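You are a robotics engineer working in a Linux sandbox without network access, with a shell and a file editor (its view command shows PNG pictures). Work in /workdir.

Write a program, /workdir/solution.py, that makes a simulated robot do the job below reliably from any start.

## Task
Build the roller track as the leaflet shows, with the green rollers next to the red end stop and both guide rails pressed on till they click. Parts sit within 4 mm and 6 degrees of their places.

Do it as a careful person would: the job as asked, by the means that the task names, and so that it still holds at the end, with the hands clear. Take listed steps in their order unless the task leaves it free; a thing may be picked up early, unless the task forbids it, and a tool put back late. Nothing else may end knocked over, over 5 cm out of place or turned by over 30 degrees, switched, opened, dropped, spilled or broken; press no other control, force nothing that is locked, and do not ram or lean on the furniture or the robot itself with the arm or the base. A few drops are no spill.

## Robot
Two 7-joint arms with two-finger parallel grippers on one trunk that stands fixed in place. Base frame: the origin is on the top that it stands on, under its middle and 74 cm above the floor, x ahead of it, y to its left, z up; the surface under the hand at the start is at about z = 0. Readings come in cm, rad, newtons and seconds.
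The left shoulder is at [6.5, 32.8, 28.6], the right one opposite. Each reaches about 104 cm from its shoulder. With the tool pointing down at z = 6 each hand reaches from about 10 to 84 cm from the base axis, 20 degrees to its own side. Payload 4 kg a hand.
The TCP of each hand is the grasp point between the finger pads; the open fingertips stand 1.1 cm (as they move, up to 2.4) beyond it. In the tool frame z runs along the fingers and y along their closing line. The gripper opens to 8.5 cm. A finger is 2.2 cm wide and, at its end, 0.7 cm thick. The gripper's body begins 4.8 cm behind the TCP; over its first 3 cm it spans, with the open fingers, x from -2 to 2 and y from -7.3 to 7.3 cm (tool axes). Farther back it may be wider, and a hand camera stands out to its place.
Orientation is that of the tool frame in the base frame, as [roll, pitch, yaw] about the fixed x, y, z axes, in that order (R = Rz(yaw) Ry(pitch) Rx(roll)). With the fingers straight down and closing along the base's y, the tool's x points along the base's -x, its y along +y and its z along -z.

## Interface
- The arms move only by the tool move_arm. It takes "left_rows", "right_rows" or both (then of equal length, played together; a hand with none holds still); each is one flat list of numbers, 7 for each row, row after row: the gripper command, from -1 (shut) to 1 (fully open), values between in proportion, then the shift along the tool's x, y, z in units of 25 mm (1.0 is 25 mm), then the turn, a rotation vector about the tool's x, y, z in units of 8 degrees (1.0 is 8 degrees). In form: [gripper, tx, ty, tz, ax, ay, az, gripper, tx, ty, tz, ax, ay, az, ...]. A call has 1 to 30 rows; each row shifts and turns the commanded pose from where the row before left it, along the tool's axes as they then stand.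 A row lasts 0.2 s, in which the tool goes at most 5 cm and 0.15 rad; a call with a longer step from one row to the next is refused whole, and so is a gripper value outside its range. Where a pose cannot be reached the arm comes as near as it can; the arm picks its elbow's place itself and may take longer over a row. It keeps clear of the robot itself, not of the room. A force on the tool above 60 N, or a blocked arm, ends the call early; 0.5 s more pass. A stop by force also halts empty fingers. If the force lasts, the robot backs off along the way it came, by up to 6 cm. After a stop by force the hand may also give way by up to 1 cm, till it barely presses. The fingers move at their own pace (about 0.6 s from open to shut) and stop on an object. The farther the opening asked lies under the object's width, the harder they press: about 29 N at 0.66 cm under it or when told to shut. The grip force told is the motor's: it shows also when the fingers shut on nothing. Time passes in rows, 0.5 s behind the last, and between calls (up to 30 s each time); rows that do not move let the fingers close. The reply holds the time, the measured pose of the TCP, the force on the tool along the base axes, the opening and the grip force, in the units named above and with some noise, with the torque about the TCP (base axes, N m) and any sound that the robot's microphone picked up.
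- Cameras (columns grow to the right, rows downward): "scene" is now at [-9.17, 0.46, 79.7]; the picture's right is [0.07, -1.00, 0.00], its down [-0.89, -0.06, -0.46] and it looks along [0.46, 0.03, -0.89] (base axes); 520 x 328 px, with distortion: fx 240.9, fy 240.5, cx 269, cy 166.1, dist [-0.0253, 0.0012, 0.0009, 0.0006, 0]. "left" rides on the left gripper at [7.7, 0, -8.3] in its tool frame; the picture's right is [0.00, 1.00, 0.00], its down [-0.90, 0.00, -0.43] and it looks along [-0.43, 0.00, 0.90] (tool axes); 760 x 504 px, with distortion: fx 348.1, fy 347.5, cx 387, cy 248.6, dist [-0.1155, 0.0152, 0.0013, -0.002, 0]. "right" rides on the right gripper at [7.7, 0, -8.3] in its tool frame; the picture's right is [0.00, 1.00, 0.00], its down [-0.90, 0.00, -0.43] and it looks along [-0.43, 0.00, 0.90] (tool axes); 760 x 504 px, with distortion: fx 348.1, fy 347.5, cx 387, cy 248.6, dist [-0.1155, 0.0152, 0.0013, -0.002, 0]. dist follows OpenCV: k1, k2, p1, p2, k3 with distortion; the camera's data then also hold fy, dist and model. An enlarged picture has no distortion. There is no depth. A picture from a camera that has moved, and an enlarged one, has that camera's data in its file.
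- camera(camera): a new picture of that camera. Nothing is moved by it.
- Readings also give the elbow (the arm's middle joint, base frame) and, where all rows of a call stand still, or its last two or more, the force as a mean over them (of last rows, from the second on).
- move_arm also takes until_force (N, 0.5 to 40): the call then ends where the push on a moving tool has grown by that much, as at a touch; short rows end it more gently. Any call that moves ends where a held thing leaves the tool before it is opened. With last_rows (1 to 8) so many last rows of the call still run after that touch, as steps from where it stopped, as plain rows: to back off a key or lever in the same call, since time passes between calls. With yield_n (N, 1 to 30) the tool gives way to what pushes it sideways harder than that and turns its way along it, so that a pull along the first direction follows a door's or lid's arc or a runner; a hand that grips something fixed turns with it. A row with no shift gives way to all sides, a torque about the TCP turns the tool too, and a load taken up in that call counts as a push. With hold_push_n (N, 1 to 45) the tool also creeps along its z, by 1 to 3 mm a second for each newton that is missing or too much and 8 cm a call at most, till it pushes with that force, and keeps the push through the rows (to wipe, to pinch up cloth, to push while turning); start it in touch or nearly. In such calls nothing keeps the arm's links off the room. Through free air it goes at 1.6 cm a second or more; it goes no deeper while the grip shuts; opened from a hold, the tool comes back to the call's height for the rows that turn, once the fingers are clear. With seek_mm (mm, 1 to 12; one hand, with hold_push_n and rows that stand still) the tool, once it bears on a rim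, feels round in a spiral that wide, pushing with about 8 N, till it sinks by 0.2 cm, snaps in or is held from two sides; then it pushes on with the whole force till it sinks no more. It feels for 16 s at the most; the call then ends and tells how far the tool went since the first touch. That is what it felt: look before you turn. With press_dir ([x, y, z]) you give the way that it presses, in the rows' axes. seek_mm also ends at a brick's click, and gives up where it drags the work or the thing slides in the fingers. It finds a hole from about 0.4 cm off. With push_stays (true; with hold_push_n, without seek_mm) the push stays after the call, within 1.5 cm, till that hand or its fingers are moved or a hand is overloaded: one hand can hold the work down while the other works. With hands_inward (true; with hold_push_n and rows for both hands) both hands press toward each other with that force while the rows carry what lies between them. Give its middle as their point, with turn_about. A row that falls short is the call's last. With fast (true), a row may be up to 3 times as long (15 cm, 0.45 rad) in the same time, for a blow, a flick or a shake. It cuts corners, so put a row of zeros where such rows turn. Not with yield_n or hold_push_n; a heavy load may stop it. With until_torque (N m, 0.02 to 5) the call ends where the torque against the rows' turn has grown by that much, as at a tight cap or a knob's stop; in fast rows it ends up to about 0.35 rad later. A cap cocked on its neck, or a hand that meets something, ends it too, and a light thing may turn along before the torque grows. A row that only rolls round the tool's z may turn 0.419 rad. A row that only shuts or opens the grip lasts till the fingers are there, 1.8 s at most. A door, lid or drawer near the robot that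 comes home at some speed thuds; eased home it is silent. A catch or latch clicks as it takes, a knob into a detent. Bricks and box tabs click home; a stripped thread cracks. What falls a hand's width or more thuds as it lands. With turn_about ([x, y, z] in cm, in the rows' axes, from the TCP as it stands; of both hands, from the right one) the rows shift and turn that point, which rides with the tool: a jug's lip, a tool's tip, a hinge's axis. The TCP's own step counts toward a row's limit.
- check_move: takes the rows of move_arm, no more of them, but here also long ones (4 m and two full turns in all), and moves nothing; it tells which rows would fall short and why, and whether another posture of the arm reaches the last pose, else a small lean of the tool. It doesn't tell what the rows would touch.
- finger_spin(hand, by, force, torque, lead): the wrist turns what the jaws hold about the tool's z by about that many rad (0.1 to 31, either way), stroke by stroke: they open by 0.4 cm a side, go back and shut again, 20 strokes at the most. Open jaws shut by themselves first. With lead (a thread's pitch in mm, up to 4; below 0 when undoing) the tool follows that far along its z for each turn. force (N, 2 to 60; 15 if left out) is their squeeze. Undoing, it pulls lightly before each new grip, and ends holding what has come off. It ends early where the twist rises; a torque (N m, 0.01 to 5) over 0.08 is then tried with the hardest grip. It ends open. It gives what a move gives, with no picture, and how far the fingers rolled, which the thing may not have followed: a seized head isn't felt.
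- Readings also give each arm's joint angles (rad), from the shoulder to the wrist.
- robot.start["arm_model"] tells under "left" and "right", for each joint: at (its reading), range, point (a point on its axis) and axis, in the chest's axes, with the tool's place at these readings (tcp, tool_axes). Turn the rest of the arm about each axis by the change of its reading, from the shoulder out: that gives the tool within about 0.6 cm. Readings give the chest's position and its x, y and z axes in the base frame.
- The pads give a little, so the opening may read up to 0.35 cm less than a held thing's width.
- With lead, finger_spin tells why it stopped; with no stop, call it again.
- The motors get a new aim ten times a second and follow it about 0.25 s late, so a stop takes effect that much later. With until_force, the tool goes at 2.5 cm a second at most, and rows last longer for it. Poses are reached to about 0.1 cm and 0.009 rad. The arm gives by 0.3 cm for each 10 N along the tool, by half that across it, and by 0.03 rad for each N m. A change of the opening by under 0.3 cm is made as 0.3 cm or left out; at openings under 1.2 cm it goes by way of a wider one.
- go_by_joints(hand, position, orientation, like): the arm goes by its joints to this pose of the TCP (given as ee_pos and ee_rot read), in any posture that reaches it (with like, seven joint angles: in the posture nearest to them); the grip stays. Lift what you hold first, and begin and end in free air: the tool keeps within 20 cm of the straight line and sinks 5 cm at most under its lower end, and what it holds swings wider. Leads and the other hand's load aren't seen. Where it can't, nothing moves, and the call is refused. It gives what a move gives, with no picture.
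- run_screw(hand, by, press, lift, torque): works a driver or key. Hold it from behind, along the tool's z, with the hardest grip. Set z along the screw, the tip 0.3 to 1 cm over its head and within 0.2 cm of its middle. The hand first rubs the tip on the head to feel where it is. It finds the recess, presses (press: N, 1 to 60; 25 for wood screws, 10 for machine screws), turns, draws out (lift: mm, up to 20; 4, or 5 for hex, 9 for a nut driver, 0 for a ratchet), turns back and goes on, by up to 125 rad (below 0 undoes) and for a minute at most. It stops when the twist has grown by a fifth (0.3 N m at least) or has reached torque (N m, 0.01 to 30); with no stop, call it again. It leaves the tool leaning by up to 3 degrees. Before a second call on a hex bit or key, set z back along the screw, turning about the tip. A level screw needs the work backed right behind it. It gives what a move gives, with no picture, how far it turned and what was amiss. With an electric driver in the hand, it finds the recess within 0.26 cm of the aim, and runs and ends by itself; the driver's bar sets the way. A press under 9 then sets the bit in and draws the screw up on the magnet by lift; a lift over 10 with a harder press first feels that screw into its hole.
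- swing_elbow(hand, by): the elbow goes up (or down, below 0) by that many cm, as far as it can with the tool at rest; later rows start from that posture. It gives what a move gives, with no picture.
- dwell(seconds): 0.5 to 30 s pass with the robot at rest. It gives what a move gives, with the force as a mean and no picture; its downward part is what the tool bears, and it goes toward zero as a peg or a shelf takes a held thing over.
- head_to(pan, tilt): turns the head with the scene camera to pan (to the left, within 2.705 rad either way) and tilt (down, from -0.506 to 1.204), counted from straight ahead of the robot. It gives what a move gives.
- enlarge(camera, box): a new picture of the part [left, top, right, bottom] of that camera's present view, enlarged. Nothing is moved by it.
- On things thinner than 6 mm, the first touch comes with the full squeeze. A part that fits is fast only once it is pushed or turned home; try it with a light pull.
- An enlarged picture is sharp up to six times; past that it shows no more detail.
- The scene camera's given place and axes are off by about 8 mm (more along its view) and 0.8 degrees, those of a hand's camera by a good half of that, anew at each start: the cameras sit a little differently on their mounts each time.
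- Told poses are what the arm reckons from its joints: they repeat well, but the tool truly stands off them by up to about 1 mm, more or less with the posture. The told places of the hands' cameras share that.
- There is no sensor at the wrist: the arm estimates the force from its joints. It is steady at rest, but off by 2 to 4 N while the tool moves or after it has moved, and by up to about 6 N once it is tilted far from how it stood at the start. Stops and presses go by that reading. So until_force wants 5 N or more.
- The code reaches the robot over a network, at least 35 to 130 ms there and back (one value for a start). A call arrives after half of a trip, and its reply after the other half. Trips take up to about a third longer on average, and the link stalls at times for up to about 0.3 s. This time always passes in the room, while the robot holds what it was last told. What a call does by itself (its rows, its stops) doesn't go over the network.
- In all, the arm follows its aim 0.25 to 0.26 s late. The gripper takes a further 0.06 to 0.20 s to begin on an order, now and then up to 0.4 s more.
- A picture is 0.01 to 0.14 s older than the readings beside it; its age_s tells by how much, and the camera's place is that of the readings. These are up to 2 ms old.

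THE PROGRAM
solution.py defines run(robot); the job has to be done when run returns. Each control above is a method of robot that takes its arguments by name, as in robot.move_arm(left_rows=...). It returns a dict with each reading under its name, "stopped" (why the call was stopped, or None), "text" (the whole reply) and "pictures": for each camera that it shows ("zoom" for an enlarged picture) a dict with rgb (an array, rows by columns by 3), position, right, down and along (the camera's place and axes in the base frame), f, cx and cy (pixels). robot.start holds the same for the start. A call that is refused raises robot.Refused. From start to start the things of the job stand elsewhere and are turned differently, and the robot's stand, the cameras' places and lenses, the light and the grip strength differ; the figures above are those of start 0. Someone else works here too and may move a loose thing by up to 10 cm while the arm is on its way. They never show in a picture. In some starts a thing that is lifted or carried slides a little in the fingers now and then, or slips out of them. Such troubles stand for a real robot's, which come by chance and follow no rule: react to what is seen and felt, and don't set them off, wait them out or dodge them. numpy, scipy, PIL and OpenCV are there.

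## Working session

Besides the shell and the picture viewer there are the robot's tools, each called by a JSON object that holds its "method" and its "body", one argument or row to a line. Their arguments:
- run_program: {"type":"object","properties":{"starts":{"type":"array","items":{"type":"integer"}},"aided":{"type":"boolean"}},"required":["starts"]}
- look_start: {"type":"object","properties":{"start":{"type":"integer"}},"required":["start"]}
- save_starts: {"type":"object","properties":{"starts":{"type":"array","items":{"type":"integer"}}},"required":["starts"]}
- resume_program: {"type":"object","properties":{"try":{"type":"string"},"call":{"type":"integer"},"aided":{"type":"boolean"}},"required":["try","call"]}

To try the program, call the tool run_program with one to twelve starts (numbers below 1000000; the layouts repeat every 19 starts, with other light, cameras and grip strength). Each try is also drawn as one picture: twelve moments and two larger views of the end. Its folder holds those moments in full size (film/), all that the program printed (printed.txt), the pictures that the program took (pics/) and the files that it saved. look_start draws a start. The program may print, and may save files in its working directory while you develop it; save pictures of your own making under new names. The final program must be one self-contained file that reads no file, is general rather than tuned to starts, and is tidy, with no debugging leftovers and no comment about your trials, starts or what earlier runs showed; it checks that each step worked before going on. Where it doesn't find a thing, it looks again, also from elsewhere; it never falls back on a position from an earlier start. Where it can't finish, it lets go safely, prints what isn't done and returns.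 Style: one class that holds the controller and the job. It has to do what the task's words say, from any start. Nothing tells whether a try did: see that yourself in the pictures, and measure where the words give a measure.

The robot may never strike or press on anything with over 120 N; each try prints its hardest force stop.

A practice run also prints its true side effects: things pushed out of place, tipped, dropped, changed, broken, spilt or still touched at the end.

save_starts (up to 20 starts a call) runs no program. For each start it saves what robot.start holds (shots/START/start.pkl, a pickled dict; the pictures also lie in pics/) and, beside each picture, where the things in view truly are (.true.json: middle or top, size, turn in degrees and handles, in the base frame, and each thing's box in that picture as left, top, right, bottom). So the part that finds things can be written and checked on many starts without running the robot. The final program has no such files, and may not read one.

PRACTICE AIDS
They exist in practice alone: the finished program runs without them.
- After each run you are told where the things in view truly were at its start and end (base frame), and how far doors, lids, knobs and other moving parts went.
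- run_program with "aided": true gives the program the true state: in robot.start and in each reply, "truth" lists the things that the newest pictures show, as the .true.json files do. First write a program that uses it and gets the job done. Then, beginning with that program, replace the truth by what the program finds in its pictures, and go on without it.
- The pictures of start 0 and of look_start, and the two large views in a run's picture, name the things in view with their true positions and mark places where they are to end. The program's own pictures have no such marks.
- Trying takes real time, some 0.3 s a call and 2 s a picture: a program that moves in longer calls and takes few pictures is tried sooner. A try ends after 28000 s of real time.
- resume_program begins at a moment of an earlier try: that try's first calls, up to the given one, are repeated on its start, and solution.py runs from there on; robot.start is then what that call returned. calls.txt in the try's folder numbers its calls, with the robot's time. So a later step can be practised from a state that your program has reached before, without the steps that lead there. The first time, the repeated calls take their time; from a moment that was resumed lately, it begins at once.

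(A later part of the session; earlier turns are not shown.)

```bash
cd /workdir; ls; ls dev; wc -l dev/core.py; sed -n 1,330p dev/core.py
```

```text
__pycache__
dev
pics
runs
shots
solution.py
start0
base.py
cases.py
col.py
core.py
core_v1.py
drop1.py
drop2.py
ev.sh
fitgeo.py
geo.py
mk.sh
model.py
mont.py
o1.txt
o2.txt
off.py
pl.sh
t1.py
t10.py
t11.py
t12.py
t13.py
t14.py
t15.py
t16.py
t17.py
t18.py
t19.py
t2.py
t20.py
t21.py
t22.py
t3.py
t4.py
t5.py
t6.py
t7.py
t8.py
t9.py
vis.py
wrap.py
1187 dev/core.py
"""Builds the roller track: steel rollers, green rollers, end stop, guide rails.

Lengths are in cm. A pose is a 4 x 4 matrix. A part's own axes are x along its
length, y across it and z along its holes, with the origin in its middle; the
frame's origin is under its middle, with x toward the end stop.
"""
import itertools
import re
from functools import partial
from types import SimpleNamespace

import cv2
import numpy as np
from numpy.linalg import inv, norm
from scipy.optimize import least_squares
from scipy.spatial.transform import Rotation

HANDS = ('left', 'right')
SIDE = {'left': 1, 'right': -1}
SHOULDER = np.array([6.3, 33.0, 28.6])
UPPER_ARM, FOREARM, HAND_LENGTH = 42.1, 31.4, 31.0
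FULL_OPENING = 8.52
BOARD_THICKNESS = 1.2
TRANSIT = 15.0                  # an empty hand travels with its TCP at least this high
TOUCH = 7.0                     # N

HALF = {'steel': (6.02, 1.4, 1.4), 'green': (6.02, 1.4, 1.4), 'stop': (5.5, 0.9, 2.5),
        'rail': (15.3, 0.7, 1.1), 'frame': (15.5, 7.6, 2.2)}
NAME = {'steel': 'steel roller', 'green': 'green roller', 'stop': 'end stop', 'rail': 'guide rail'}
ROLLERS = ('steel', 'green')
HOLE_AT = {'stop': 3.5, 'rail': 13.8}
HOLE_RADIUS = 0.37
AXLE_END, AXLE_RADIUS, TIP_RADIUS, CAP_RADIUS, CHAMFER = 7.41, 0.395, 0.3, 1.15, 0.28
WALL_IN, BAR_IN, SLOT_FLOOR, WALL_TOP, PIN_TOP = 6.2, 13.05, 3.0, 4.4, 5.7
SLOTS = 4.36 * (np.arange(6) - 2.5)
RAIL_AT, STOP_AT = 6.9, 14.3
AXLE_HEIGHT = 3.37

# Per kind: the TCP's places along the part, its height over the part's middle and the tool's leans
# in degrees, each with the first choice first; for a part that is upright and for one on its side.
ROLLER_GRIP = ((0, -1.5, -3, -4.6), 1.5, (0, 15, -15, 28))
GRIP = {'steel': ROLLER_GRIP, 'green': ROLLER_GRIP, 'stop': ((0, -1.5, -3), 2.7, (22, 30, 10, 0, -15)),
        'rail': ((-5.8, -4.6, -7, -9), 2.0, (0, 12, 24))}
SIDE_GRIP = {'stop': ((-3.7,), 1.5, (0, -15)), 'rail': ((-5.8, -8.5), 1.95, (0, 12, -12))}
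TAKEOVER_AT = {'stop': -1.7, 'rail': -5.8}
MEETING = (38, 0, 18)           # where one hand passes a part to the other


def pose(position=(0, 0, 0), yaw=0.0, pitch=0.0, roll=0.0):
    """A pose from a position and angles in degrees."""
    result = np.eye(4)
    result[:3, :3] = Rotation.from_euler('xyz', [roll, pitch, yaw], degrees=True).as_matrix()
    result[:3, 3] = position
    return result


def twist(values):
    """A pose from a shift and a rotation vector."""
    result = np.eye(4)
    result[:3, :3] = Rotation.from_rotvec(values[3:6]).as_matrix()
    result[:3, 3] = values[:3]
    return result


DOWN = pose(pitch=180)
ABOUT_FACE = pose(yaw=180)
ON_SIDE = pose(roll=90)
EITHER_WAY = (np.eye(4), ABOUT_FACE)

# The leaflet's steps: the kind of part and its seat in the frame's axes.
STEPS = ([('steel', pose((x, 0, AXLE_HEIGHT), 90)) for x in SLOTS[:4]]
         + [('green', pose((x, 0, AXLE_HEIGHT), 90)) for x in SLOTS[4:]]
         + [('stop', pose((STOP_AT, 0, SLOT_FLOOR + HALF['stop'][2]), 90))]
         + [('rail', pose((0, y, WALL_TOP + HALF['rail'][2]))) for y in (RAIL_AT, -RAIL_AT)])
# How far above its seat a part first meets the frame or a pin.
ENTRY = {'steel': 2.6, 'green': 2.6, 'stop': PIN_TOP - SLOT_FLOOR, 'rail': PIN_TOP - WALL_TOP}


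def raised(place, height):
    return pose((0, 0, height)) @ place


def carry(place, points):
    return points @ place[:3, :3].T + place[:3, 3]


def turn_between(a, b):
    """The rotation vector from a to b, in a's axes."""
    return Rotation.from_matrix(a[:3, :3].T @ b[:3, :3]).as_rotvec()


def heading(place):
    """The yaw in degrees, told by the y axis, so that it holds for a leaning tool too."""
    return np.degrees(np.arctan2(-place[0, 1], place[1, 1]))


def lying(middle, direction, roll=0.0):
    """The pose of a part whose length runs in a direction."""
    x, y, z = direction / norm(direction)
    return pose(middle, np.degrees(np.arctan2(y, x)), -np.degrees(np.arcsin(z)), roll)


def levelled(place):
    return lying(place[:3, 3], place[:3, 0] * [1, 1, 0])


def facing(place, eye):
    """A pose with the same origin and x axis, and its z axis as near as can be toward an eye."""
    along = place[:3, 0]
    across = np.cross(eye - place[:3, 3], along)
    across /= norm(across)
    result = place.copy()
    result[:3, :3] = np.array([along, across, np.cross(along, across)]).T
    return result


def twisted(place, about, values):
    """A pose after a twist that is given in the axes of another pose."""
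    return about @ twist(values) @ inv(about) @ place


def half_height(kind, place):
    """How far a part reaches above and below its middle."""
    if kind in ROLLERS:
        return abs(place[2, 0]) * HALF[kind][0] + norm(place[2, 1:3]) * HALF[kind][1]
    return np.abs(place[2, :3]) @ HALF[kind]


def wrap(angle, period=360):
    return (angle + period / 2) % period - period / 2


def posture(hand, tool):
    """The joint angles, in degrees, that reach a pose of the tool with the elbow straight up."""
    wrist = tool[:3, 3] - HAND_LENGTH * tool[:3, 2] - SHOULDER * [1, SIDE[hand], 1]
    bend = np.arccos(np.clip((wrist @ wrist - UPPER_ARM ** 2 - FOREARM ** 2) / (2 * UPPER_ARM * FOREARM), -1, 1))
    stoop = (np.arctan2(norm(wrist[:2]), wrist[2])
             - np.arctan2(FOREARM * np.sin(bend), UPPER_ARM + FOREARM * np.cos(bend)))
    bearing, stoop, bend = np.degrees([np.arctan2(wrist[1], wrist[0]), stoop, bend])
    from_forearm = inv(pose(yaw=bearing, pitch=stoop + bend)) @ tool @ ABOUT_FACE
    spin, nod, roll = Rotation.from_matrix(from_forearm[:3, :3]).as_euler('ZYZ', degrees=True)
    return np.array([-SIDE[hand] * bearing, stoop, 0, bend, SIDE[hand] * spin, nod, SIDE[hand] * roll])


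def strain(hand, tool):
    """How awkward a pose of the tool is for an arm; over 100 where it is out of reach."""
    _, _, _, bend, spin, nod, roll = np.abs(posture(hand, tool))
    within_reach = 35 < bend < 142 and spin < 130 and 12 < nod < 112 and roll < 165
    camera_outward = max(tool[0, 0], 0) * ramp(tool[0, 3], 25, 45)
    return (100 * (not within_reach) + (roll / 100) ** 2 + 4 * ramp(bend, 130, 142) + 4 * ramp(-nod, -35, -12)
            + 30 * camera_outward)


def ramp(values, low, high):
    return np.clip((values - low) / (high - low), 0, 1)


def line(a, b, count):
    """Edge samples, as rows of point and direction, along a straight edge."""
    a, b = np.array(a, float), np.array(b, float)
    share = (np.arange(count) + 0.8) / (count + 0.6)
    return np.hstack([a + share[:, None] * (b - a), np.tile((b - a) / norm(b - a), (count, 1))])


def circle(centre, radius, count, axis=2):
    """Edge samples round a circle that is square to one of the axes."""
    angle = np.arange(count) * 2 * np.pi / count
    u, v = np.eye(3)[(axis + 1) % 3], np.eye(3)[(axis + 2) % 3]
    cos, sin = np.cos(angle)[:, None], np.sin(angle)[:, None]
    return np.hstack([centre + radius * (cos * u + sin * v), cos * v - sin * u])


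def flanks(a, b, radius, eye, count):
    """Edge samples along the two outlines of a cylinder, as seen from eye."""
    a, b = np.array(a, float), np.array(b, float)
    axis = (b - a) / norm(b - a)
    toward = eye - a - axis * ((eye - a) @ axis)
    sine = min(radius / norm(toward), 0.99)
    toward /= norm(toward)
    across = np.cross(axis, toward) * np.sqrt(1 - sine ** 2)
    shifts = (radius * (sine * toward + across), radius * (sine * toward - across))
    return np.vstack([line(a + shift, b + shift, count) for shift in shifts])


def solids(kind):
    """Boxes (low and high corner) that stand for a part where it hides something."""
    if kind != 'frame':
        return np.array([[np.negative(HALF[kind]), HALF[kind]]])
    length, width = HALF['frame'][:2]
    boxes = [[(BAR_IN, -WALL_IN, 0), (length, WALL_IN, SLOT_FLOOR)],
             [(-length, WALL_IN, 0), (length, width, SLOT_FLOOR)]]
    for a, b in zip(np.r_[-length, SLOTS + 0.65], np.r_[SLOTS - 0.65, length]):
        boxes.append([(a, WALL_IN, SLOT_FLOOR), (b, width, WALL_TOP)])
    boxes = np.array(boxes)
    return np.sort(np.vstack([boxes, boxes * [-1, -1, 1]]), axis=1)


def inside(kind, place, points):
    """Which of the points lie in a part."""
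    local = carry(inv(place), points)
    if kind in ROLLERS:
        radius = np.where(np.abs(local[:, 0]) < HALF[kind][0], HALF[kind][1], AXLE_RADIUS)
        return (np.abs(local[:, 0]) < AXLE_END) & (norm(local[:, 1:], axis=1) < radius)
    boxes = solids(kind)[:, None]
    return ((local > boxes[:, :, 0]) & (local < boxes[:, :, 1])).all(2).any(0)


def hidden(eye, points, boxes):
    """Which of the points lie behind one of the boxes."""
    rays = points - eye
    length = norm(rays, axis=1, keepdims=True)
    rays = rays / length + 1e-9
    reach = (boxes[None] - eye) / rays[:, None, None]
    enter, leave = reach.min(2).max(2), reach.max(2).min(2)
    return (np.minimum(leave, length) - np.maximum(enter, 0) > 0.06).any(1)


def frame_edges(eye):
    length, width = HALF['frame'][:2]
    edges = []
    for s in (-1, 1):
        edges += [line((-12.5, s * WALL_IN, 0), (12.5, s * WALL_IN, 0), 16),
                  line((-12, s * width, 0), (12, s * width, 0), 16)]
        for a, b in zip(np.r_[-length, SLOTS + 0.6], np.r_[SLOTS - 0.6, length]):
            edges += [line((a, s * y, WALL_TOP), (b, s * y, WALL_TOP), 5) for y in (WALL_IN, width)]
        for x in (-length, length):
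            edges.append(line((x, s * WALL_IN, WALL_TOP), (x, s * width, WALL_TOP), 4))
        for x, sign in itertools.product(SLOTS, (-1, 1)):
            rim = x + sign * (0.45 if sign * (eye[0] - x) > 0 else 0.6)
            top = WALL_TOP - (0.2 if sign * (eye[0] - x) > 0 else 0.02)
            edges.append(line((rim, s * WALL_IN, top), (rim, s * width, top), 2))
        for x, z in itertools.product((BAR_IN, length), (0, SLOT_FLOOR)):
            edges.append(line((s * x, -WALL_IN, z), (s * x, WALL_IN, z), 12))
        for x, y, foot in ((HOLE_AT['rail'], RAIL_AT, WALL_TOP), (-HOLE_AT['rail'], RAIL_AT, WALL_TOP),
                           (STOP_AT, HOLE_AT['stop'], SLOT_FLOOR)):
            edges += [flanks((x, s * y, foot + 0.3), (x, s * y, PIN_TOP - 0.3), 0.28, eye, 4),
                      circle((x, s * y, PIN_TOP - 0.05), 0.2, 8)]
    edges = np.vstack(edges)
    return edges[~hidden(eye, edges[:, :3], solids('frame'))]


def roller_edges(eye):
    length, radius = HALF['steel'][:2]
    edges = [flanks((0.8 - length, 0, 0), (length - 0.8, 0, 0), radius, eye, 22)]
    for s in (-1, 1):
        cap = (length, CAP_RADIUS) if s * eye[0] > length - 3 else (length - CHAMFER, radius - 0.02)
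        tip_side = -1 if s * eye[0] > AXLE_END else 1
        for x, size, count, side in ((*cap, 32, 1), (AXLE_END, TIP_RADIUS, 14, tip_side)):
            rim = circle((s * x, 0, 0), size, count, axis=0)
            edges.append(rim[side * rim[:, 1:3] @ eye[1:] > 0.3 * size * norm(eye[1:])])
        edges.append(flanks((s * (length + 0.1), 0, 0), (s * (AXLE_END - 0.1), 0, 0), AXLE_RADIUS, eye, 5))
    edges = np.vstack(edges)
    body = np.array([[(-length, -1.25, -1.25), (length, 1.25, 1.25)]])
    return edges[~((np.abs(edges[:, 0]) > length + 0.01) & hidden(eye, edges[:, :3], body))]


def block_edges(kind, eye):
    x, y, z = HALF[kind]
    edges = []
    for a, b in itertools.product((-1, 1), repeat=2):
        edges += [line((-x, a * y, b * z), (x, a * y, b * z), int(20 + 4 * x)),
                  line((a * x, -y, b * z), (a * x, y, b * z), 8),
                  line((a * x, b * y, -z), (a * x, b * y, z), 5)]
    edges = np.vstack(edges)
    edges = [edges[~hidden(eye, edges[:, :3], np.array([[(-x, -y, -z), (x, y, z)]]))]]
    if abs(eye[2]) > z + 2:
        edges += [circle((s * HOLE_AT[kind], 0, np.sign(eye[2]) * z), HOLE_RADIUS, 16) for s in (-1, 1)]
    return np.vstack(edges)


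def edges_of(kind, eye):
    """The edges that a part shows to an eye, in the part's axes."""
    if kind == 'frame':
        return frame_edges(eye)
    return roller_edges(eye) if kind in ROLLERS else block_edges(kind, eye)


def fingertip(opening):
    """How far the fingertips stand beyond the TCP."""
    return np.sqrt(5.7 ** 2 - (opening / 2 - 0.49) ** 2) - 3.24


def gripper_hulls(opening):
    """Convex point sets, in the tool's axes, that cover the gripper."""
    y, tip = opening / 2, fingertip(opening)
    knuckle = tip - 4.35
    outlines = ((1.2, [(y - 0.05, tip + 0.1), (y + 0.9, tip + 0.1), (y + 1.9, knuckle + 1.8),
                       (y + 1.9, knuckle), (y - 0.05, knuckle)]),
                (2.0, [(y + 0.15, knuckle + 0.6), (y + 3.3, knuckle + 0.4), (y + 5.5, -6.0),
                       (0.6 + y / 4, -6.0)]),
                (2.0, [(0, -5.5), (4, -5.5), (4, -7.0), (0, -7.0)]))
    return [np.array([(sx * x, sy * b, c) for sx in (-1, 1) for b, c in outline])
            for x, outline in outlines for sy in (-1, 1)]


def gripper_points(opening):
    """Points, in the tool's axes, on the fingers, their linkage and the camera."""
    y, tip = opening / 2, fingertip(opening)
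    outline = [(y + thickness, tip - back) for back, outer in ((0, 0.85), (1.2, 1.2), (2.5, 1.8), (4, 3.3))
               for thickness in (0, outer)] + [(y + 5.3, -6)]
    fingers = [(x, side * b, c) for x in (-1.2, 0, 1.2) for side in (-1, 1) for b, c in outline]
    return np.array(fingers + list(itertools.product((6, 10), (-4, 0, 4), (-7,))))


def project(view, points):
    """Pixels of points that are given in the camera's axes."""
    depth = np.maximum(points[..., 2], 1e-3)
    x, y = points[..., 0] / depth, points[..., 1] / depth
    square = np.minimum(x * x + y * y, 4.0)
    k1, k2, p1, p2, k3 = view.dist
    gain = 1 + square * (k1 + square * (k2 + square * k3))
    bent = np.stack([x * gain + 2 * p1 * x * y + p2 * (square + 2 * x * x),
                     y * gain + 2 * p2 * x * y + p1 * (square + 2 * y * y)], -1)
    return np.clip(bent * view.focal + view.centre, -1e4, 1e4)


def sample(image, pixels):
    """An image's values at a grid of pixels; zero outside of it."""
    pixels = pixels.astype(np.float32)
    return cv2.remap(image, pixels[..., 0], pixels[..., 1], cv2.INTER_LINEAR)


def colour_maps(image):
    """How much each pixel looks like each kind of part, judged against the board's brown."""
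    logs = np.log(image + 8)
    a, b = logs[..., 0] - logs[..., 1], logs[..., 2] - logs[..., 1]
    brown = (a > 0.14) & (a < 0.45) & (b > -0.55) & (b < -0.14) & (logs[..., 1] > 4)
    a, b = a - np.median(np.r_[a[brown], 0.26]), b - np.median(np.r_[b[brown], -0.29])
    cool = 0.76 * b - 0.65 * a
    green = ramp(-a - b, 0.4, 0.65) * ramp(-a, 0.25, 0.45)
```

```bash
cd /workdir; sed -n 330,760p dev/core.py
```

```text
    green = ramp(-a - b, 0.4, 0.65) * ramp(-a, 0.25, 0.45)
    blue = ramp(cool, 0.38, 0.52) * ramp(b, 0.15, 0.3)
    maps = {'stop': ramp(a, 0.42, 0.62), 'green': green, 'frame': blue,
            'rail': ramp(-a - b, 0.2, 0.35) * ramp(a, -0.45, -0.35) * ramp(-b, 0, 0.1),
            'steel': ramp(cool, 0.08, 0.2) * (1 - green) * (1 - blue * ramp(-logs[..., 1], -5, -4.6))}
    return {kind: values.astype(np.float32) for kind, values in maps.items()}


def edge_field(image):
    """Per pixel, twice the angle of the colour gradient, as a vector that is long at an edge."""
    gx = cv2.Sobel(image, cv2.CV_32F, 1, 0) / 8
    gy = cv2.Sobel(image, cv2.CV_32F, 0, 1) / 8
    field = np.dstack([(gx * gx - gy * gy).sum(2), 2 * (gx * gy).sum(2)])
    field = cv2.GaussianBlur(field, (0, 0), 0.8)
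    return cv2.GaussianBlur(field / (norm(field, axis=2, keepdims=True) + 25), (0, 0), 1.2)


def find_edges(image, pixels, normals, radius):
    """Per pixel, the shift along its normal to the likeliest edge, and that edge's strength."""
    steps = np.arange(-radius - 1.5, radius + 1.51, 0.5)
    across = pixels[:, None] + steps[None, :, None] * normals[:, None]
    along = (normals[:, ::-1] * [1, -1])[:, None]
    profile = sum(sample(image, across + shift * along) for shift in (-1.5, 0, 1.5)) / 3
    slope = norm(profile[:, 2:] - profile[:, :-2], axis=2)
    inner = slope[:, 1:-1]
    peak = (inner >= slope[:, :-2]) & (inner > slope[:, 2:])
    merit = peak * np.sqrt(inner) * np.exp(-0.5 * (steps[2:-2] / (0.8 * radius)) ** 2)
    best, row = merit.argmax(1), np.arange(len(pixels))
    before, top, after = (slope[row, best + k] for k in range(3))
    fine = 0.25 * np.clip((before - after) / np.minimum(before - 2 * top + after, -1e-6), -1, 1)
    return steps[best + 2] + fine, top * peak.any(1)


class RollerTrackJob:
    """The controller of the two arms and their cameras, and the job that it does."""

    def __init__(self, robot):
        self.robot = robot
        self.state = robot.start
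        self.heard = []
        self.aim = {hand: self.tool(hand) for hand in HANDS}
        self.opening = {hand: FULL_OPENING for hand in HANDS}
        self.told_mount = {hand: inv(self.tool(hand)) @ self.camera_pose(robot.start['pictures'][hand])
                           for hand in HANDS}
        self.mount = dict(self.told_mount)
        self.frame = {}         # the frame's pose, as each hand measures it
        self.loose = []         # (kind, pose) of the parts last seen lying about
        self.fitted = {}        # step number -> (kind, pose in the frame's axes)
        self.clicked = set()    # the steps whose rail has clicked
        self.held = None        # the hand, kind, width and pose in the tool's axes of the part in the fingers
        self.home = {}          # per kind, a level place from which a part was taken
        self.bad_grips = []     # the places of the TCP at which the fingers did not get round a part
        self.trouble = None     # the y of the working hand at the last setback
        self.parked = set()

    # ------------------------------------------------------------------ motion

    def call(self, control, **arguments):
        self.state = getattr(self.robot, control)(**arguments)
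        self.heard += re.findall(r'heard: (.*)', self.state['text'])

    def tool(self, hand):
        """The measured pose of a hand's TCP."""
        roll, pitch, yaw = np.degrees(self.state[hand + '_ee_rot'])
        return pose(self.state[hand + '_ee_pos'], yaw, pitch, roll)

    def move(self, hand, target, step=4.0, rest=0, **options):
        """Moves straight to target and rests there for some rows; gives why it was stopped, or None."""
        start = self.aim[hand]
        shift, turn = start[:3, :3].T @ (target[:3, 3] - start[:3, 3]), turn_between(start, target)
        count = int(max(1, np.ceil(norm(shift) / step), np.ceil(norm(turn) / 0.13)))
        grip = 2 * self.opening[hand] / FULL_OPENING - 1
        rows = [[grip, *Rotation.from_rotvec(-turn * row / count).apply(shift) / count / 2.5,
                 *turn / count / np.radians(8)] for row in range(count)] + [[grip] + [0] * 6] * rest
        for first in range(0, len(rows), 30):
            self.call('move_arm', **{hand + '_rows': np.ravel(rows[first:first + 30]).tolist()}, **options)
            if 'out of reach' in self.state['text']:
                self.aim[hand] = self.tool(hand)
                return 'out of reach'
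            if self.state['stopped']:
                self.aim[hand] = self.tool(hand)
                if norm(turn) < 1e-6:
                    self.aim[hand][:3, :3] = start[:3, :3]
                return self.state['stopped']
        self.aim[hand] = target
        return None

    def go(self, hand, target, **options):
        """A move that has to arrive."""
        stopped = self.move(hand, target, **options)
        if stopped:
            raise RuntimeError(f'the {hand} hand was stopped: {stopped}')

    def set_opening(self, hand, opening):
        self.opening[hand] = opening
        self.move(hand, self.aim[hand])

    def settle(self, hand, target, point=(0, 0, 0)):
        """Goes to target and corrects what the arm misses by, at a point of the tool."""
        point = np.array(point, float)
        self.go(hand, target)
        for _ in range(4):
            tool = self.tool(hand)
            turn = turn_between(tool, target)
            miss = carry(target, point) - carry(tool, point)
            if norm(turn) > 0.011 or abs(turn[2]) > 0.0055 or norm(miss) > 0.3:
                self.aim[hand] = tool
                self.go(hand, target)
            elif norm(miss[:2]) > 0.06:
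                self.go(hand, pose(miss) @ self.aim[hand])
            else:
                return
        if norm(self.tool(hand)[:3, 3] - target[:3, 3]) > 0.5:
            raise RuntimeError(f'the {hand} hand does not reach its pose')

    def lift(self, hand, height):
        """Straight up till the TCP is at least this high."""
        if self.aim[hand][2, 3] < height - 0.1:
            self.go(hand, raised(self.aim[hand], height - self.aim[hand][2, 3]))

    def lower(self, hand, depth, step=0.4):
        """Straight down, ending at a touch; gives whether it touched."""
        return bool(self.move(hand, raised(self.aim[hand], -depth), step=step, until_force=TOUCH))

    def swing_to(self, hand, target):
        """Goes to target by the joints, and ends with the elbow up."""
        yaw, pitch, roll = Rotation.from_matrix(target[:3, :3]).as_euler('ZYX')
        self.call('go_by_joints', hand=hand, position=target[:3, 3].tolist(), orientation=[roll, pitch, yaw],
                  like=np.radians(posture(hand, target)).tolist())
        self.aim[hand] = self.tool(hand) if self.state['stopped'] else target
        if self.state['stopped']:
            raise RuntimeError(f'the {hand} hand was stopped: {self.state["stopped"]}')

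    def travel(self, hand, target):
        """Goes through free air in short stages, the wrist turning the way that is open to it."""
        start = self.aim[hand]
        change = posture(hand, target) - posture(hand, start)
        swing = -SIDE[hand] * (change[0] + change[6])
        swing += wrap(heading(target) - heading(start) - swing)
        shift = target[:3, 3] - start[:3, 3]
        level = pose(yaw=-heading(start)) @ start
        lean = turn_between(level, pose(yaw=-heading(target)) @ target)
        count = int(max(1, np.ceil(norm(shift) / 16), np.ceil(abs(swing) / 100)))
        for share in np.arange(1, count + 1) / count:
            stage = pose(yaw=heading(start) + share * swing) @ level @ twist(np.r_[0, 0, 0, share * lean])
            stage[:3, 3] = start[:3, 3] + share * shift
            self.swing_to(hand, stage)

    def raise_elbows(self):
        """Brings both arms, from whatever posture, to the one with the elbow up."""
        for hand in HANDS:
            self.lift(hand, 28)
            self.call('swing_elbow', hand=hand, by=25)
            bearing = -SIDE[hand] * posture(hand, self.aim[hand])[0]
            self.swing_to(hand, pose(self.aim[hand][:3, 3], bearing + 60 * SIDE[hand]) @ DOWN)

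    def park(self, hand):
        if hand not in self.parked:
            self.lift(hand, TRANSIT + 3)
            self.travel(hand, pose((40, 44 * SIDE[hand], 26), 90 * SIDE[hand]) @ DOWN)
            self.parked.add(hand)

    def visit(self, hand, target):
        """Takes an empty hand over everything to target, with the other hand out of the way."""
        self.park(HANDS[1 - HANDS.index(hand)])
        self.parked.discard(hand)
        self.lift(hand, TRANSIT)
        self.travel(hand, raised(target, max(TRANSIT - target[2, 3], 0)))
        if target[2, 3] < TRANSIT and self.move(hand, target, step=1.0, until_force=TOUCH + 3):
            raise RuntimeError(f'something is in the way of the {hand} hand')

    # ------------------------------------------------------------------ vision

    @staticmethod
    def camera_pose(picture):
        result = pose(picture['position'])
        axes = np.array([picture['right'], picture['down'], picture['along']], float).T
        result[:3, :3] = Rotation.from_matrix(axes).as_matrix()
        return result

    def make_view(self, picture, camera):
        image = cv2.GaussianBlur(picture['rgb'].astype(np.float32), (0, 0), 0.7)
        view = SimpleNamespace(
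            camera=camera, image=image, colour=colour_maps(image), pose=self.camera_pose(picture),
            dist=np.array(picture.get('dist', np.zeros(5))),
            focal=np.array([picture['f'], picture.get('fy', picture['f'])]),
            centre=np.array([picture['cx'], picture['cy']]) - 0.5,
            clear=np.zeros(image.shape[:2], np.float32))
        view.clear[4:-4, 4:-4] = 1
        if camera in HANDS:
            view.tool = self.tool(camera)
            view.pose = view.tool @ self.mount[camera]
            for hull in gripper_hulls(self.state[camera + '_opening']):
                corners = project(view, carry(inv(self.mount[camera]), hull))
                cv2.fillConvexPoly(view.clear, cv2.convexHull(np.round(corners).astype(np.int32)), 0)
        view.field = edge_field(image) * view.clear[..., None]
        return view

    def look(self, camera):
        return self.make_view(self.robot.camera(camera=camera)['pictures'][camera], camera)

    @staticmethod
    def detect(view, kind, height, around=(38, 0), span=(34, 66), least=0.36):
        """Rough poses of the parts of a kind that lie with their middle at a height, best first."""
        cell = 0.3
        xs, ys = (np.arange(mid - reach, mid + reach, cell) for mid, reach in zip(around, span))
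        plane = np.stack(np.broadcast_arrays(xs[:, None], ys[None], height), -1)
        pixels = project(view, carry(inv(view.pose), plane))
        plan = sample((view.colour[kind] - 0.5) * view.clear, pixels)
        length, width = HALF[kind][:2]
        ticks = np.arange(-int((length + 4) / cell), int((length + 4) / cell) + 1) * cell
        best, best_yaw = np.full(plan.shape, -1.0), np.zeros(plan.shape)
        for yaw in np.arange(0, 180, 2.0 if length > 10 else 5.0):
            cos, sin = np.cos(np.radians(yaw)), np.sin(np.radians(yaw))
            u = np.abs(ticks[:, None] * cos + ticks[None] * sin) - length
            v = np.abs(ticks[None] * cos - ticks[:, None] * sin) - width
            outside = np.maximum(u, v)
            body, rim = outside < 0, (outside > 0.7) & (outside < 1.7)
            if kind == 'frame':
                body &= (u > -2.4) | (v > -1.4)
                rim = (outside > 1.5) & (outside < 3) | (u < -4) & (v < -3) & (v > -4.5)
            kernel = (body / body.sum() - rim / rim.sum()).astype(np.float32)
            score = cv2.filter2D(plan, -1, kernel, borderType=cv2.BORDER_CONSTANT)
            best_yaw[score > best] = yaw
            best = np.maximum(best, score)
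        found = []
        while best.max() > least and len(found) < 8:
            i, j = np.unravel_index(best.argmax(), best.shape)
            found.append(pose((xs[i], ys[j], height), best_yaw[i, j]))
            nearby = np.abs(carry(inv(found[-1]), plane))
            best[(nearby[..., 0] < length + 3) & (nearby[..., 1] < width + 1.5)] = -1
        return found

    @staticmethod
    def visible_edges(view, kind, local, covers):
        """The edges in sight of a part at the pose local in the camera's axes, with their normals."""
        edges = edges_of(kind, inv(local)[:3, 3])
        points = carry(local, edges[:, :3])
        pixels = project(view, points)
        along = project(view, carry(local, edges[:, :3] + 0.02 * edges[:, 3:])) - pixels
        length = norm(along, axis=1)
        seen = (points[:, 2] > 1) & (length > 0.02) & (sample(view.clear, pixels[None])[0] > 0.99)
        for other, place in covers:
            into = inv(place) @ view.pose
            seen &= ~hidden(into[:3, 3], carry(into, points), solids(other) * 1.03)
        return edges[seen], (along[seen] / length[seen, None])[:, ::-1] * [1, -1]

    def scan(self, views, kind, place, ranges, covers=(), about=None):
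        """The pose near place whose edges match best; ranges maps a twist's axis to (reach, step)."""
        about = levelled(place) if about is None else about
        axes = [np.arange(-round(reach / step), round(reach / step) + 1) * step
                for reach, step in (ranges.get(axis, (0, 1)) for axis in range(6))]
        grid = np.array(list(itertools.product(*axes)), float)
        turns = Rotation.from_rotvec(-grid[:, 3:]).as_matrix()
        score = -1e-3 * norm(grid, axis=1)
        for view in views:
            edges, normals = self.visible_edges(view, kind, inv(view.pose) @ place, covers)
            if len(edges) >= 10:
                points = carry(inv(about) @ place, edges[:, :3]) @ turns + grid[:, None, :3]
                pixels = project(view, carry(inv(view.pose) @ about, points).astype(np.float32))
                doubled = np.stack([normals[:, 0] ** 2 - normals[:, 1] ** 2, 2 * normals.prod(1)], 1)
                score += (sample(view.field, pixels) * doubled).sum((1, 2))
        return twisted(place, about, grid[score.argmax()])

    def adjust(self, terms, spread, radii, start=0.0):
        """Fits unknowns of a given prior spread to the edges in the pictures.

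        A term is (view, kind, covers, a function from the unknowns to the part's pose in the
        camera's axes). Gives the unknowns and the share of the edges that match at the end:
        that of the lengthwise or that of the crosswise edges, whichever is less.
        """
        values, prior, share = np.zeros(len(spread)) + start, 1 / np.square(spread), 0.0
        for radius in radii:
            matches, hits, lengthwise = [], [], []
            for view, kind, covers, local in terms:
                edges, normals = self.visible_edges(view, kind, local(values), covers)
                if len(edges) < 10:
                    continue
                points = edges[:, :3]
                pixels = project(view, carry(local(values), points))
                shift, strength = find_edges(view.image, pixels, normals, radius)
                matches.append((view, local, points, pixels + shift[:, None] * normals,
                                normals * ramp(strength, 2, 8)[:, None]))
                hits += list((np.abs(shift) < 1.2) & (strength > 3.5))
                lengthwise += list(np.abs(edges[:, 3]) > 0.999)
            if not matches:
                return values, 0.0

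            def misses(trial):
                return np.concatenate([((project(view, carry(local(trial), points)) - targets) * weights).sum(1)
                                       for view, local, points, targets, weights in matches])

            for _ in range(2):
                error = misses(values)
                slopes = np.array([(misses(values + step) - error) / 1e-5 for step in 1e-5 * np.eye(len(values))])
                weighted = slopes / (1 + (3 * error / radius) ** 2)
                values = values - np.linalg.solve(weighted @ slopes.T + np.diag(prior),
                                                  weighted @ error + prior * values)
            groups = (np.array(lengthwise), ~np.array(lengthwise))
            share = min(np.sum(hits & group) / max(group.sum(), 14) for group in groups)
        return values, share

    def fit(self, views, kind, place, spread, covers=(), radii=(4, 3, 2, 1.5), about=None):
        """A part's pose refined on its edges, and the share of them that match."""
        about = levelled(place) if about is None else about

        def local(values, view):
            return inv(view.pose) @ twisted(place, about, values)

        values, share = self.adjust([(view, kind, covers, partial(local, view=view)) for view in views], spread, radii)
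        return twisted(place, about, values), share

    @staticmethod
    def colour_share(view, kind, place):
        """How much of a part's upper side has the part's colour, of what is in sight."""
        across = np.cross(place[:3, 0], (0, 0, 1)) * HALF[kind][1]
        middle = carry(place, np.outer(np.linspace(-0.9, 0.9, 30), (HALF[kind][0], 0, 0)))
        top = middle + [0, 0, 0.6 * np.abs(place[2, 1:3]) @ HALF[kind][1:]]
        pixels = project(view, carry(inv(view.pose), np.array([top + side * across for side in (-0.7, 0, 0.7)])))
        clear = sample(view.clear, pixels)
        return (sample(view.colour[kind], pixels) * clear).sum() / max(clear.sum(), 18)

    def covers(self, hand, frame=False):
        """The fitted parts, and the frame if asked, as things that can hide an edge."""
        things = [(kind, self.frame[hand] @ seat) for kind, seat in self.fitted.values()]
        return things + [('frame', self.frame[hand])] * frame

    def convincing(self, views, kind, place, share):
        return share > 0.55 and max(self.colour_share(view, kind, place) for view in views) > 0.35

    # ------------------------------------------------------------------ finding things

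    def find_frame(self):
        """The frame's rough pose, from the head's camera."""
        view = self.make_view(self.robot.start['pictures']['scene'], 'scene')
        for pan, tilt in ((0, 1.05), (0.5, 1.0), (-0.5, 1.0), (0, 0.7), (None, None)):
            found = self.detect(view, 'frame', BOARD_THICKNESS + SLOT_FLOOR)
            if found:
                return raised(found[0], -SLOT_FLOOR)
            if pan is not None:
                for hand in HANDS:
                    self.park(hand)
                self.call('head_to', pan=pan, tilt=tilt)
                view = self.look('scene')
        raise RuntimeError('the frame is not to be seen')

    def calibrate(self, hand, rough):
        """Measures the frame, and how the hand's camera sits on its mount, from several sides."""
        views = []
        bearing = -SIDE[hand] * posture(hand, pose(rough[:3, 3]) @ DOWN)[0]
        for turn, height in ((70, 21), (70, 14), (160, 14), (250, 14), (250, 21)):
            self.visit(hand, pose(rough[:3, 3] + [0, 0, height], bearing + SIDE[hand] * turn) @ DOWN)
            views.append(self.look(hand))
        self.mount[hand], self.frame[hand] = self.solve_mount(hand, views, rough)

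    def solve_mount(self, hand, views, rough):
        """The camera's pose on the tool and the frame's pose that agree with all the views."""
        glimpses = [self.glimpse_frame(view, raised(place, -SLOT_FLOOR), 4.5) for view in (views[0], views[-1])
                    for place in self.detect(view, 'frame', rough[2, 3] + SLOT_FLOOR, rough[:2, 3], (10, 10), 0.1)[:1]]
        if not glimpses:
            raise RuntimeError(f'the {hand} camera does not find the frame')
        first = max(glimpses, key=lambda glimpse: glimpse[1])[0]
        glimpses = [self.glimpse_frame(view, first, 1.8) for view in views]
        corners = np.array(list(itertools.product((-10, 10), (-7, 7), (3,))))
        spread = np.array([0.4, 0.4, 0.6, 0.01, 0.01, 0.01, 1, 1, 0.01, 0.002, 0.002, 0.03])
        fits = []
        for turn in EITHER_WAY:
            level = pose((*first[:2, 3], rough[2, 3]), heading(first)) @ turn

            def local(values, view):
                return inv(view.tool @ self.told_mount[hand] @ twist(values[:6])) @ level @ twist(values[6:])

            def misses(values):
                seen = [(carry(local(values, view), corners) - carry(inv(view.pose) @ place @ turn, corners)) * share
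                        for view, (place, share) in zip(views, glimpses)]
                return np.r_[np.ravel(seen), 0.05 * values / spread]

            start = least_squares(misses, np.zeros(12), loss='soft_l1', f_scale=0.1, x_scale=spread).x
            values, share = self.adjust([(view, 'frame', (), partial(local, view=view)) for view in views],
                                        spread, (6, 4, 3, 2, 1.5), start)
            fits.append((share, self.told_mount[hand] @ twist(values[:6]), level @ twist(values[6:])))
        share, mount, frame = max(fits, key=lambda fit: fit[0])
        if share < 0.55:
            raise RuntimeError(f'the {hand} camera does not measure the frame well')
        return mount, frame

    def glimpse_frame(self, view, place, reach):
        """The frame's pose in one picture, and the share of its edges that match."""
        ranges = {0: (reach, 0.3), 1: (1.8, 0.2), 2: (0.8, 0.8), 5: (reach / 60, 0.0175)}
        place = self.scan([view], 'frame', place, ranges)
        return self.fit([view], 'frame', place, (1, 1, 1, 0.03, 0.03, 0.1), radii=(8, 6, 4, 3, 2))

    def trace(self, views, kind, place, reach):
        """A part that lies near place, only shifted and turned, and the share of its edges that match."""
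        covers = self.covers(views[0].camera, frame=True)
        ranges = {0: (1.6 * reach, 0.15), 1: (reach, 0.12), 5: (0.06 * reach, 0.012)}
        return self.fit(views, kind, self.scan(views, kind, place, ranges, covers), (1, 1, 0.05, 0.003, 0.003, 0.1),
                        covers)

    def trace_fallen(self, views, kind, rough):
        """Poses, with their shares, of a part seen at rough that may lie on things, tilted or on its side."""
        hand, eye, length = views[0].camera, views[0].pose[:3, 3], HALF[kind][0]
        covers, floor = self.covers(hand, frame=True), self.frame[hand][2, 3]
        ray = (rough[:3, 3] - eye) / (rough[2, 3] - eye[2])
        for roll, height, rise in itertools.product((0,) if kind in ROLLERS else (0, 90, 45, -45),
                                                    (1.4, 3, 4.6, 6.2), (0, -2, 2, -4.5, 4.5)):
            place = lying(eye + ray * (floor + height - eye[2]), rough[:3, 0] + ray * rise / length, roll)
            if place[2, 3] - half_height(kind, place) < floor - 1.2:
                continue
            place = self.scan(views[:1], kind, place, {0: (3, 0.2), 1: (1.2, 0.15), 5: (0.09, 0.015)}, covers)
            place = self.scan(views, kind, place, {0: (1, 0.2), 2: (1.2, 0.2), 4: (1.2 / length, 0.2 / length)},
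                              covers, facing(place, eye))
            askew = roll % 90 != 0
            place, share = self.fit(views, kind, place, (1, 1, 1.5, 0.3 if askew else 0.003, 0.2, 0.2), covers,
                                    (5, 4, 3, 2, 1.5), lying(place[:3, 3], place[:3, 0]))
            core = carry(place, np.outer(np.linspace(-0.9, 0.9, 20), (length, 0, 0)))
            if core[:, 2].min() > floor - 0.6 and not any(inside(other, where, core).sum() > 3 for other, where in covers):
                yield place, share - 0.07 * askew

    def survey(self, y, fallen=None):
        """Looks at a strip of the work place from two sides and notes the parts that lie there.

        Parts of the kind fallen are also sought in other positions than level on the board.
        """
        hand = 'left' if y > self.frame['left'][1, 3] - 5 else 'right'
        floor, views = self.frame[hand][2, 3], []
        for x, aside in ((27, -3), (39, 3)):
            self.visit(hand, pose((x, np.clip(y, -45, 40) + aside, 21), 90 * SIDE[hand]) @ DOWN)
            if self.opening[hand] < FULL_OPENING:
                self.set_opening(hand, FULL_OPENING)
            views.append(self.look(hand))
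```

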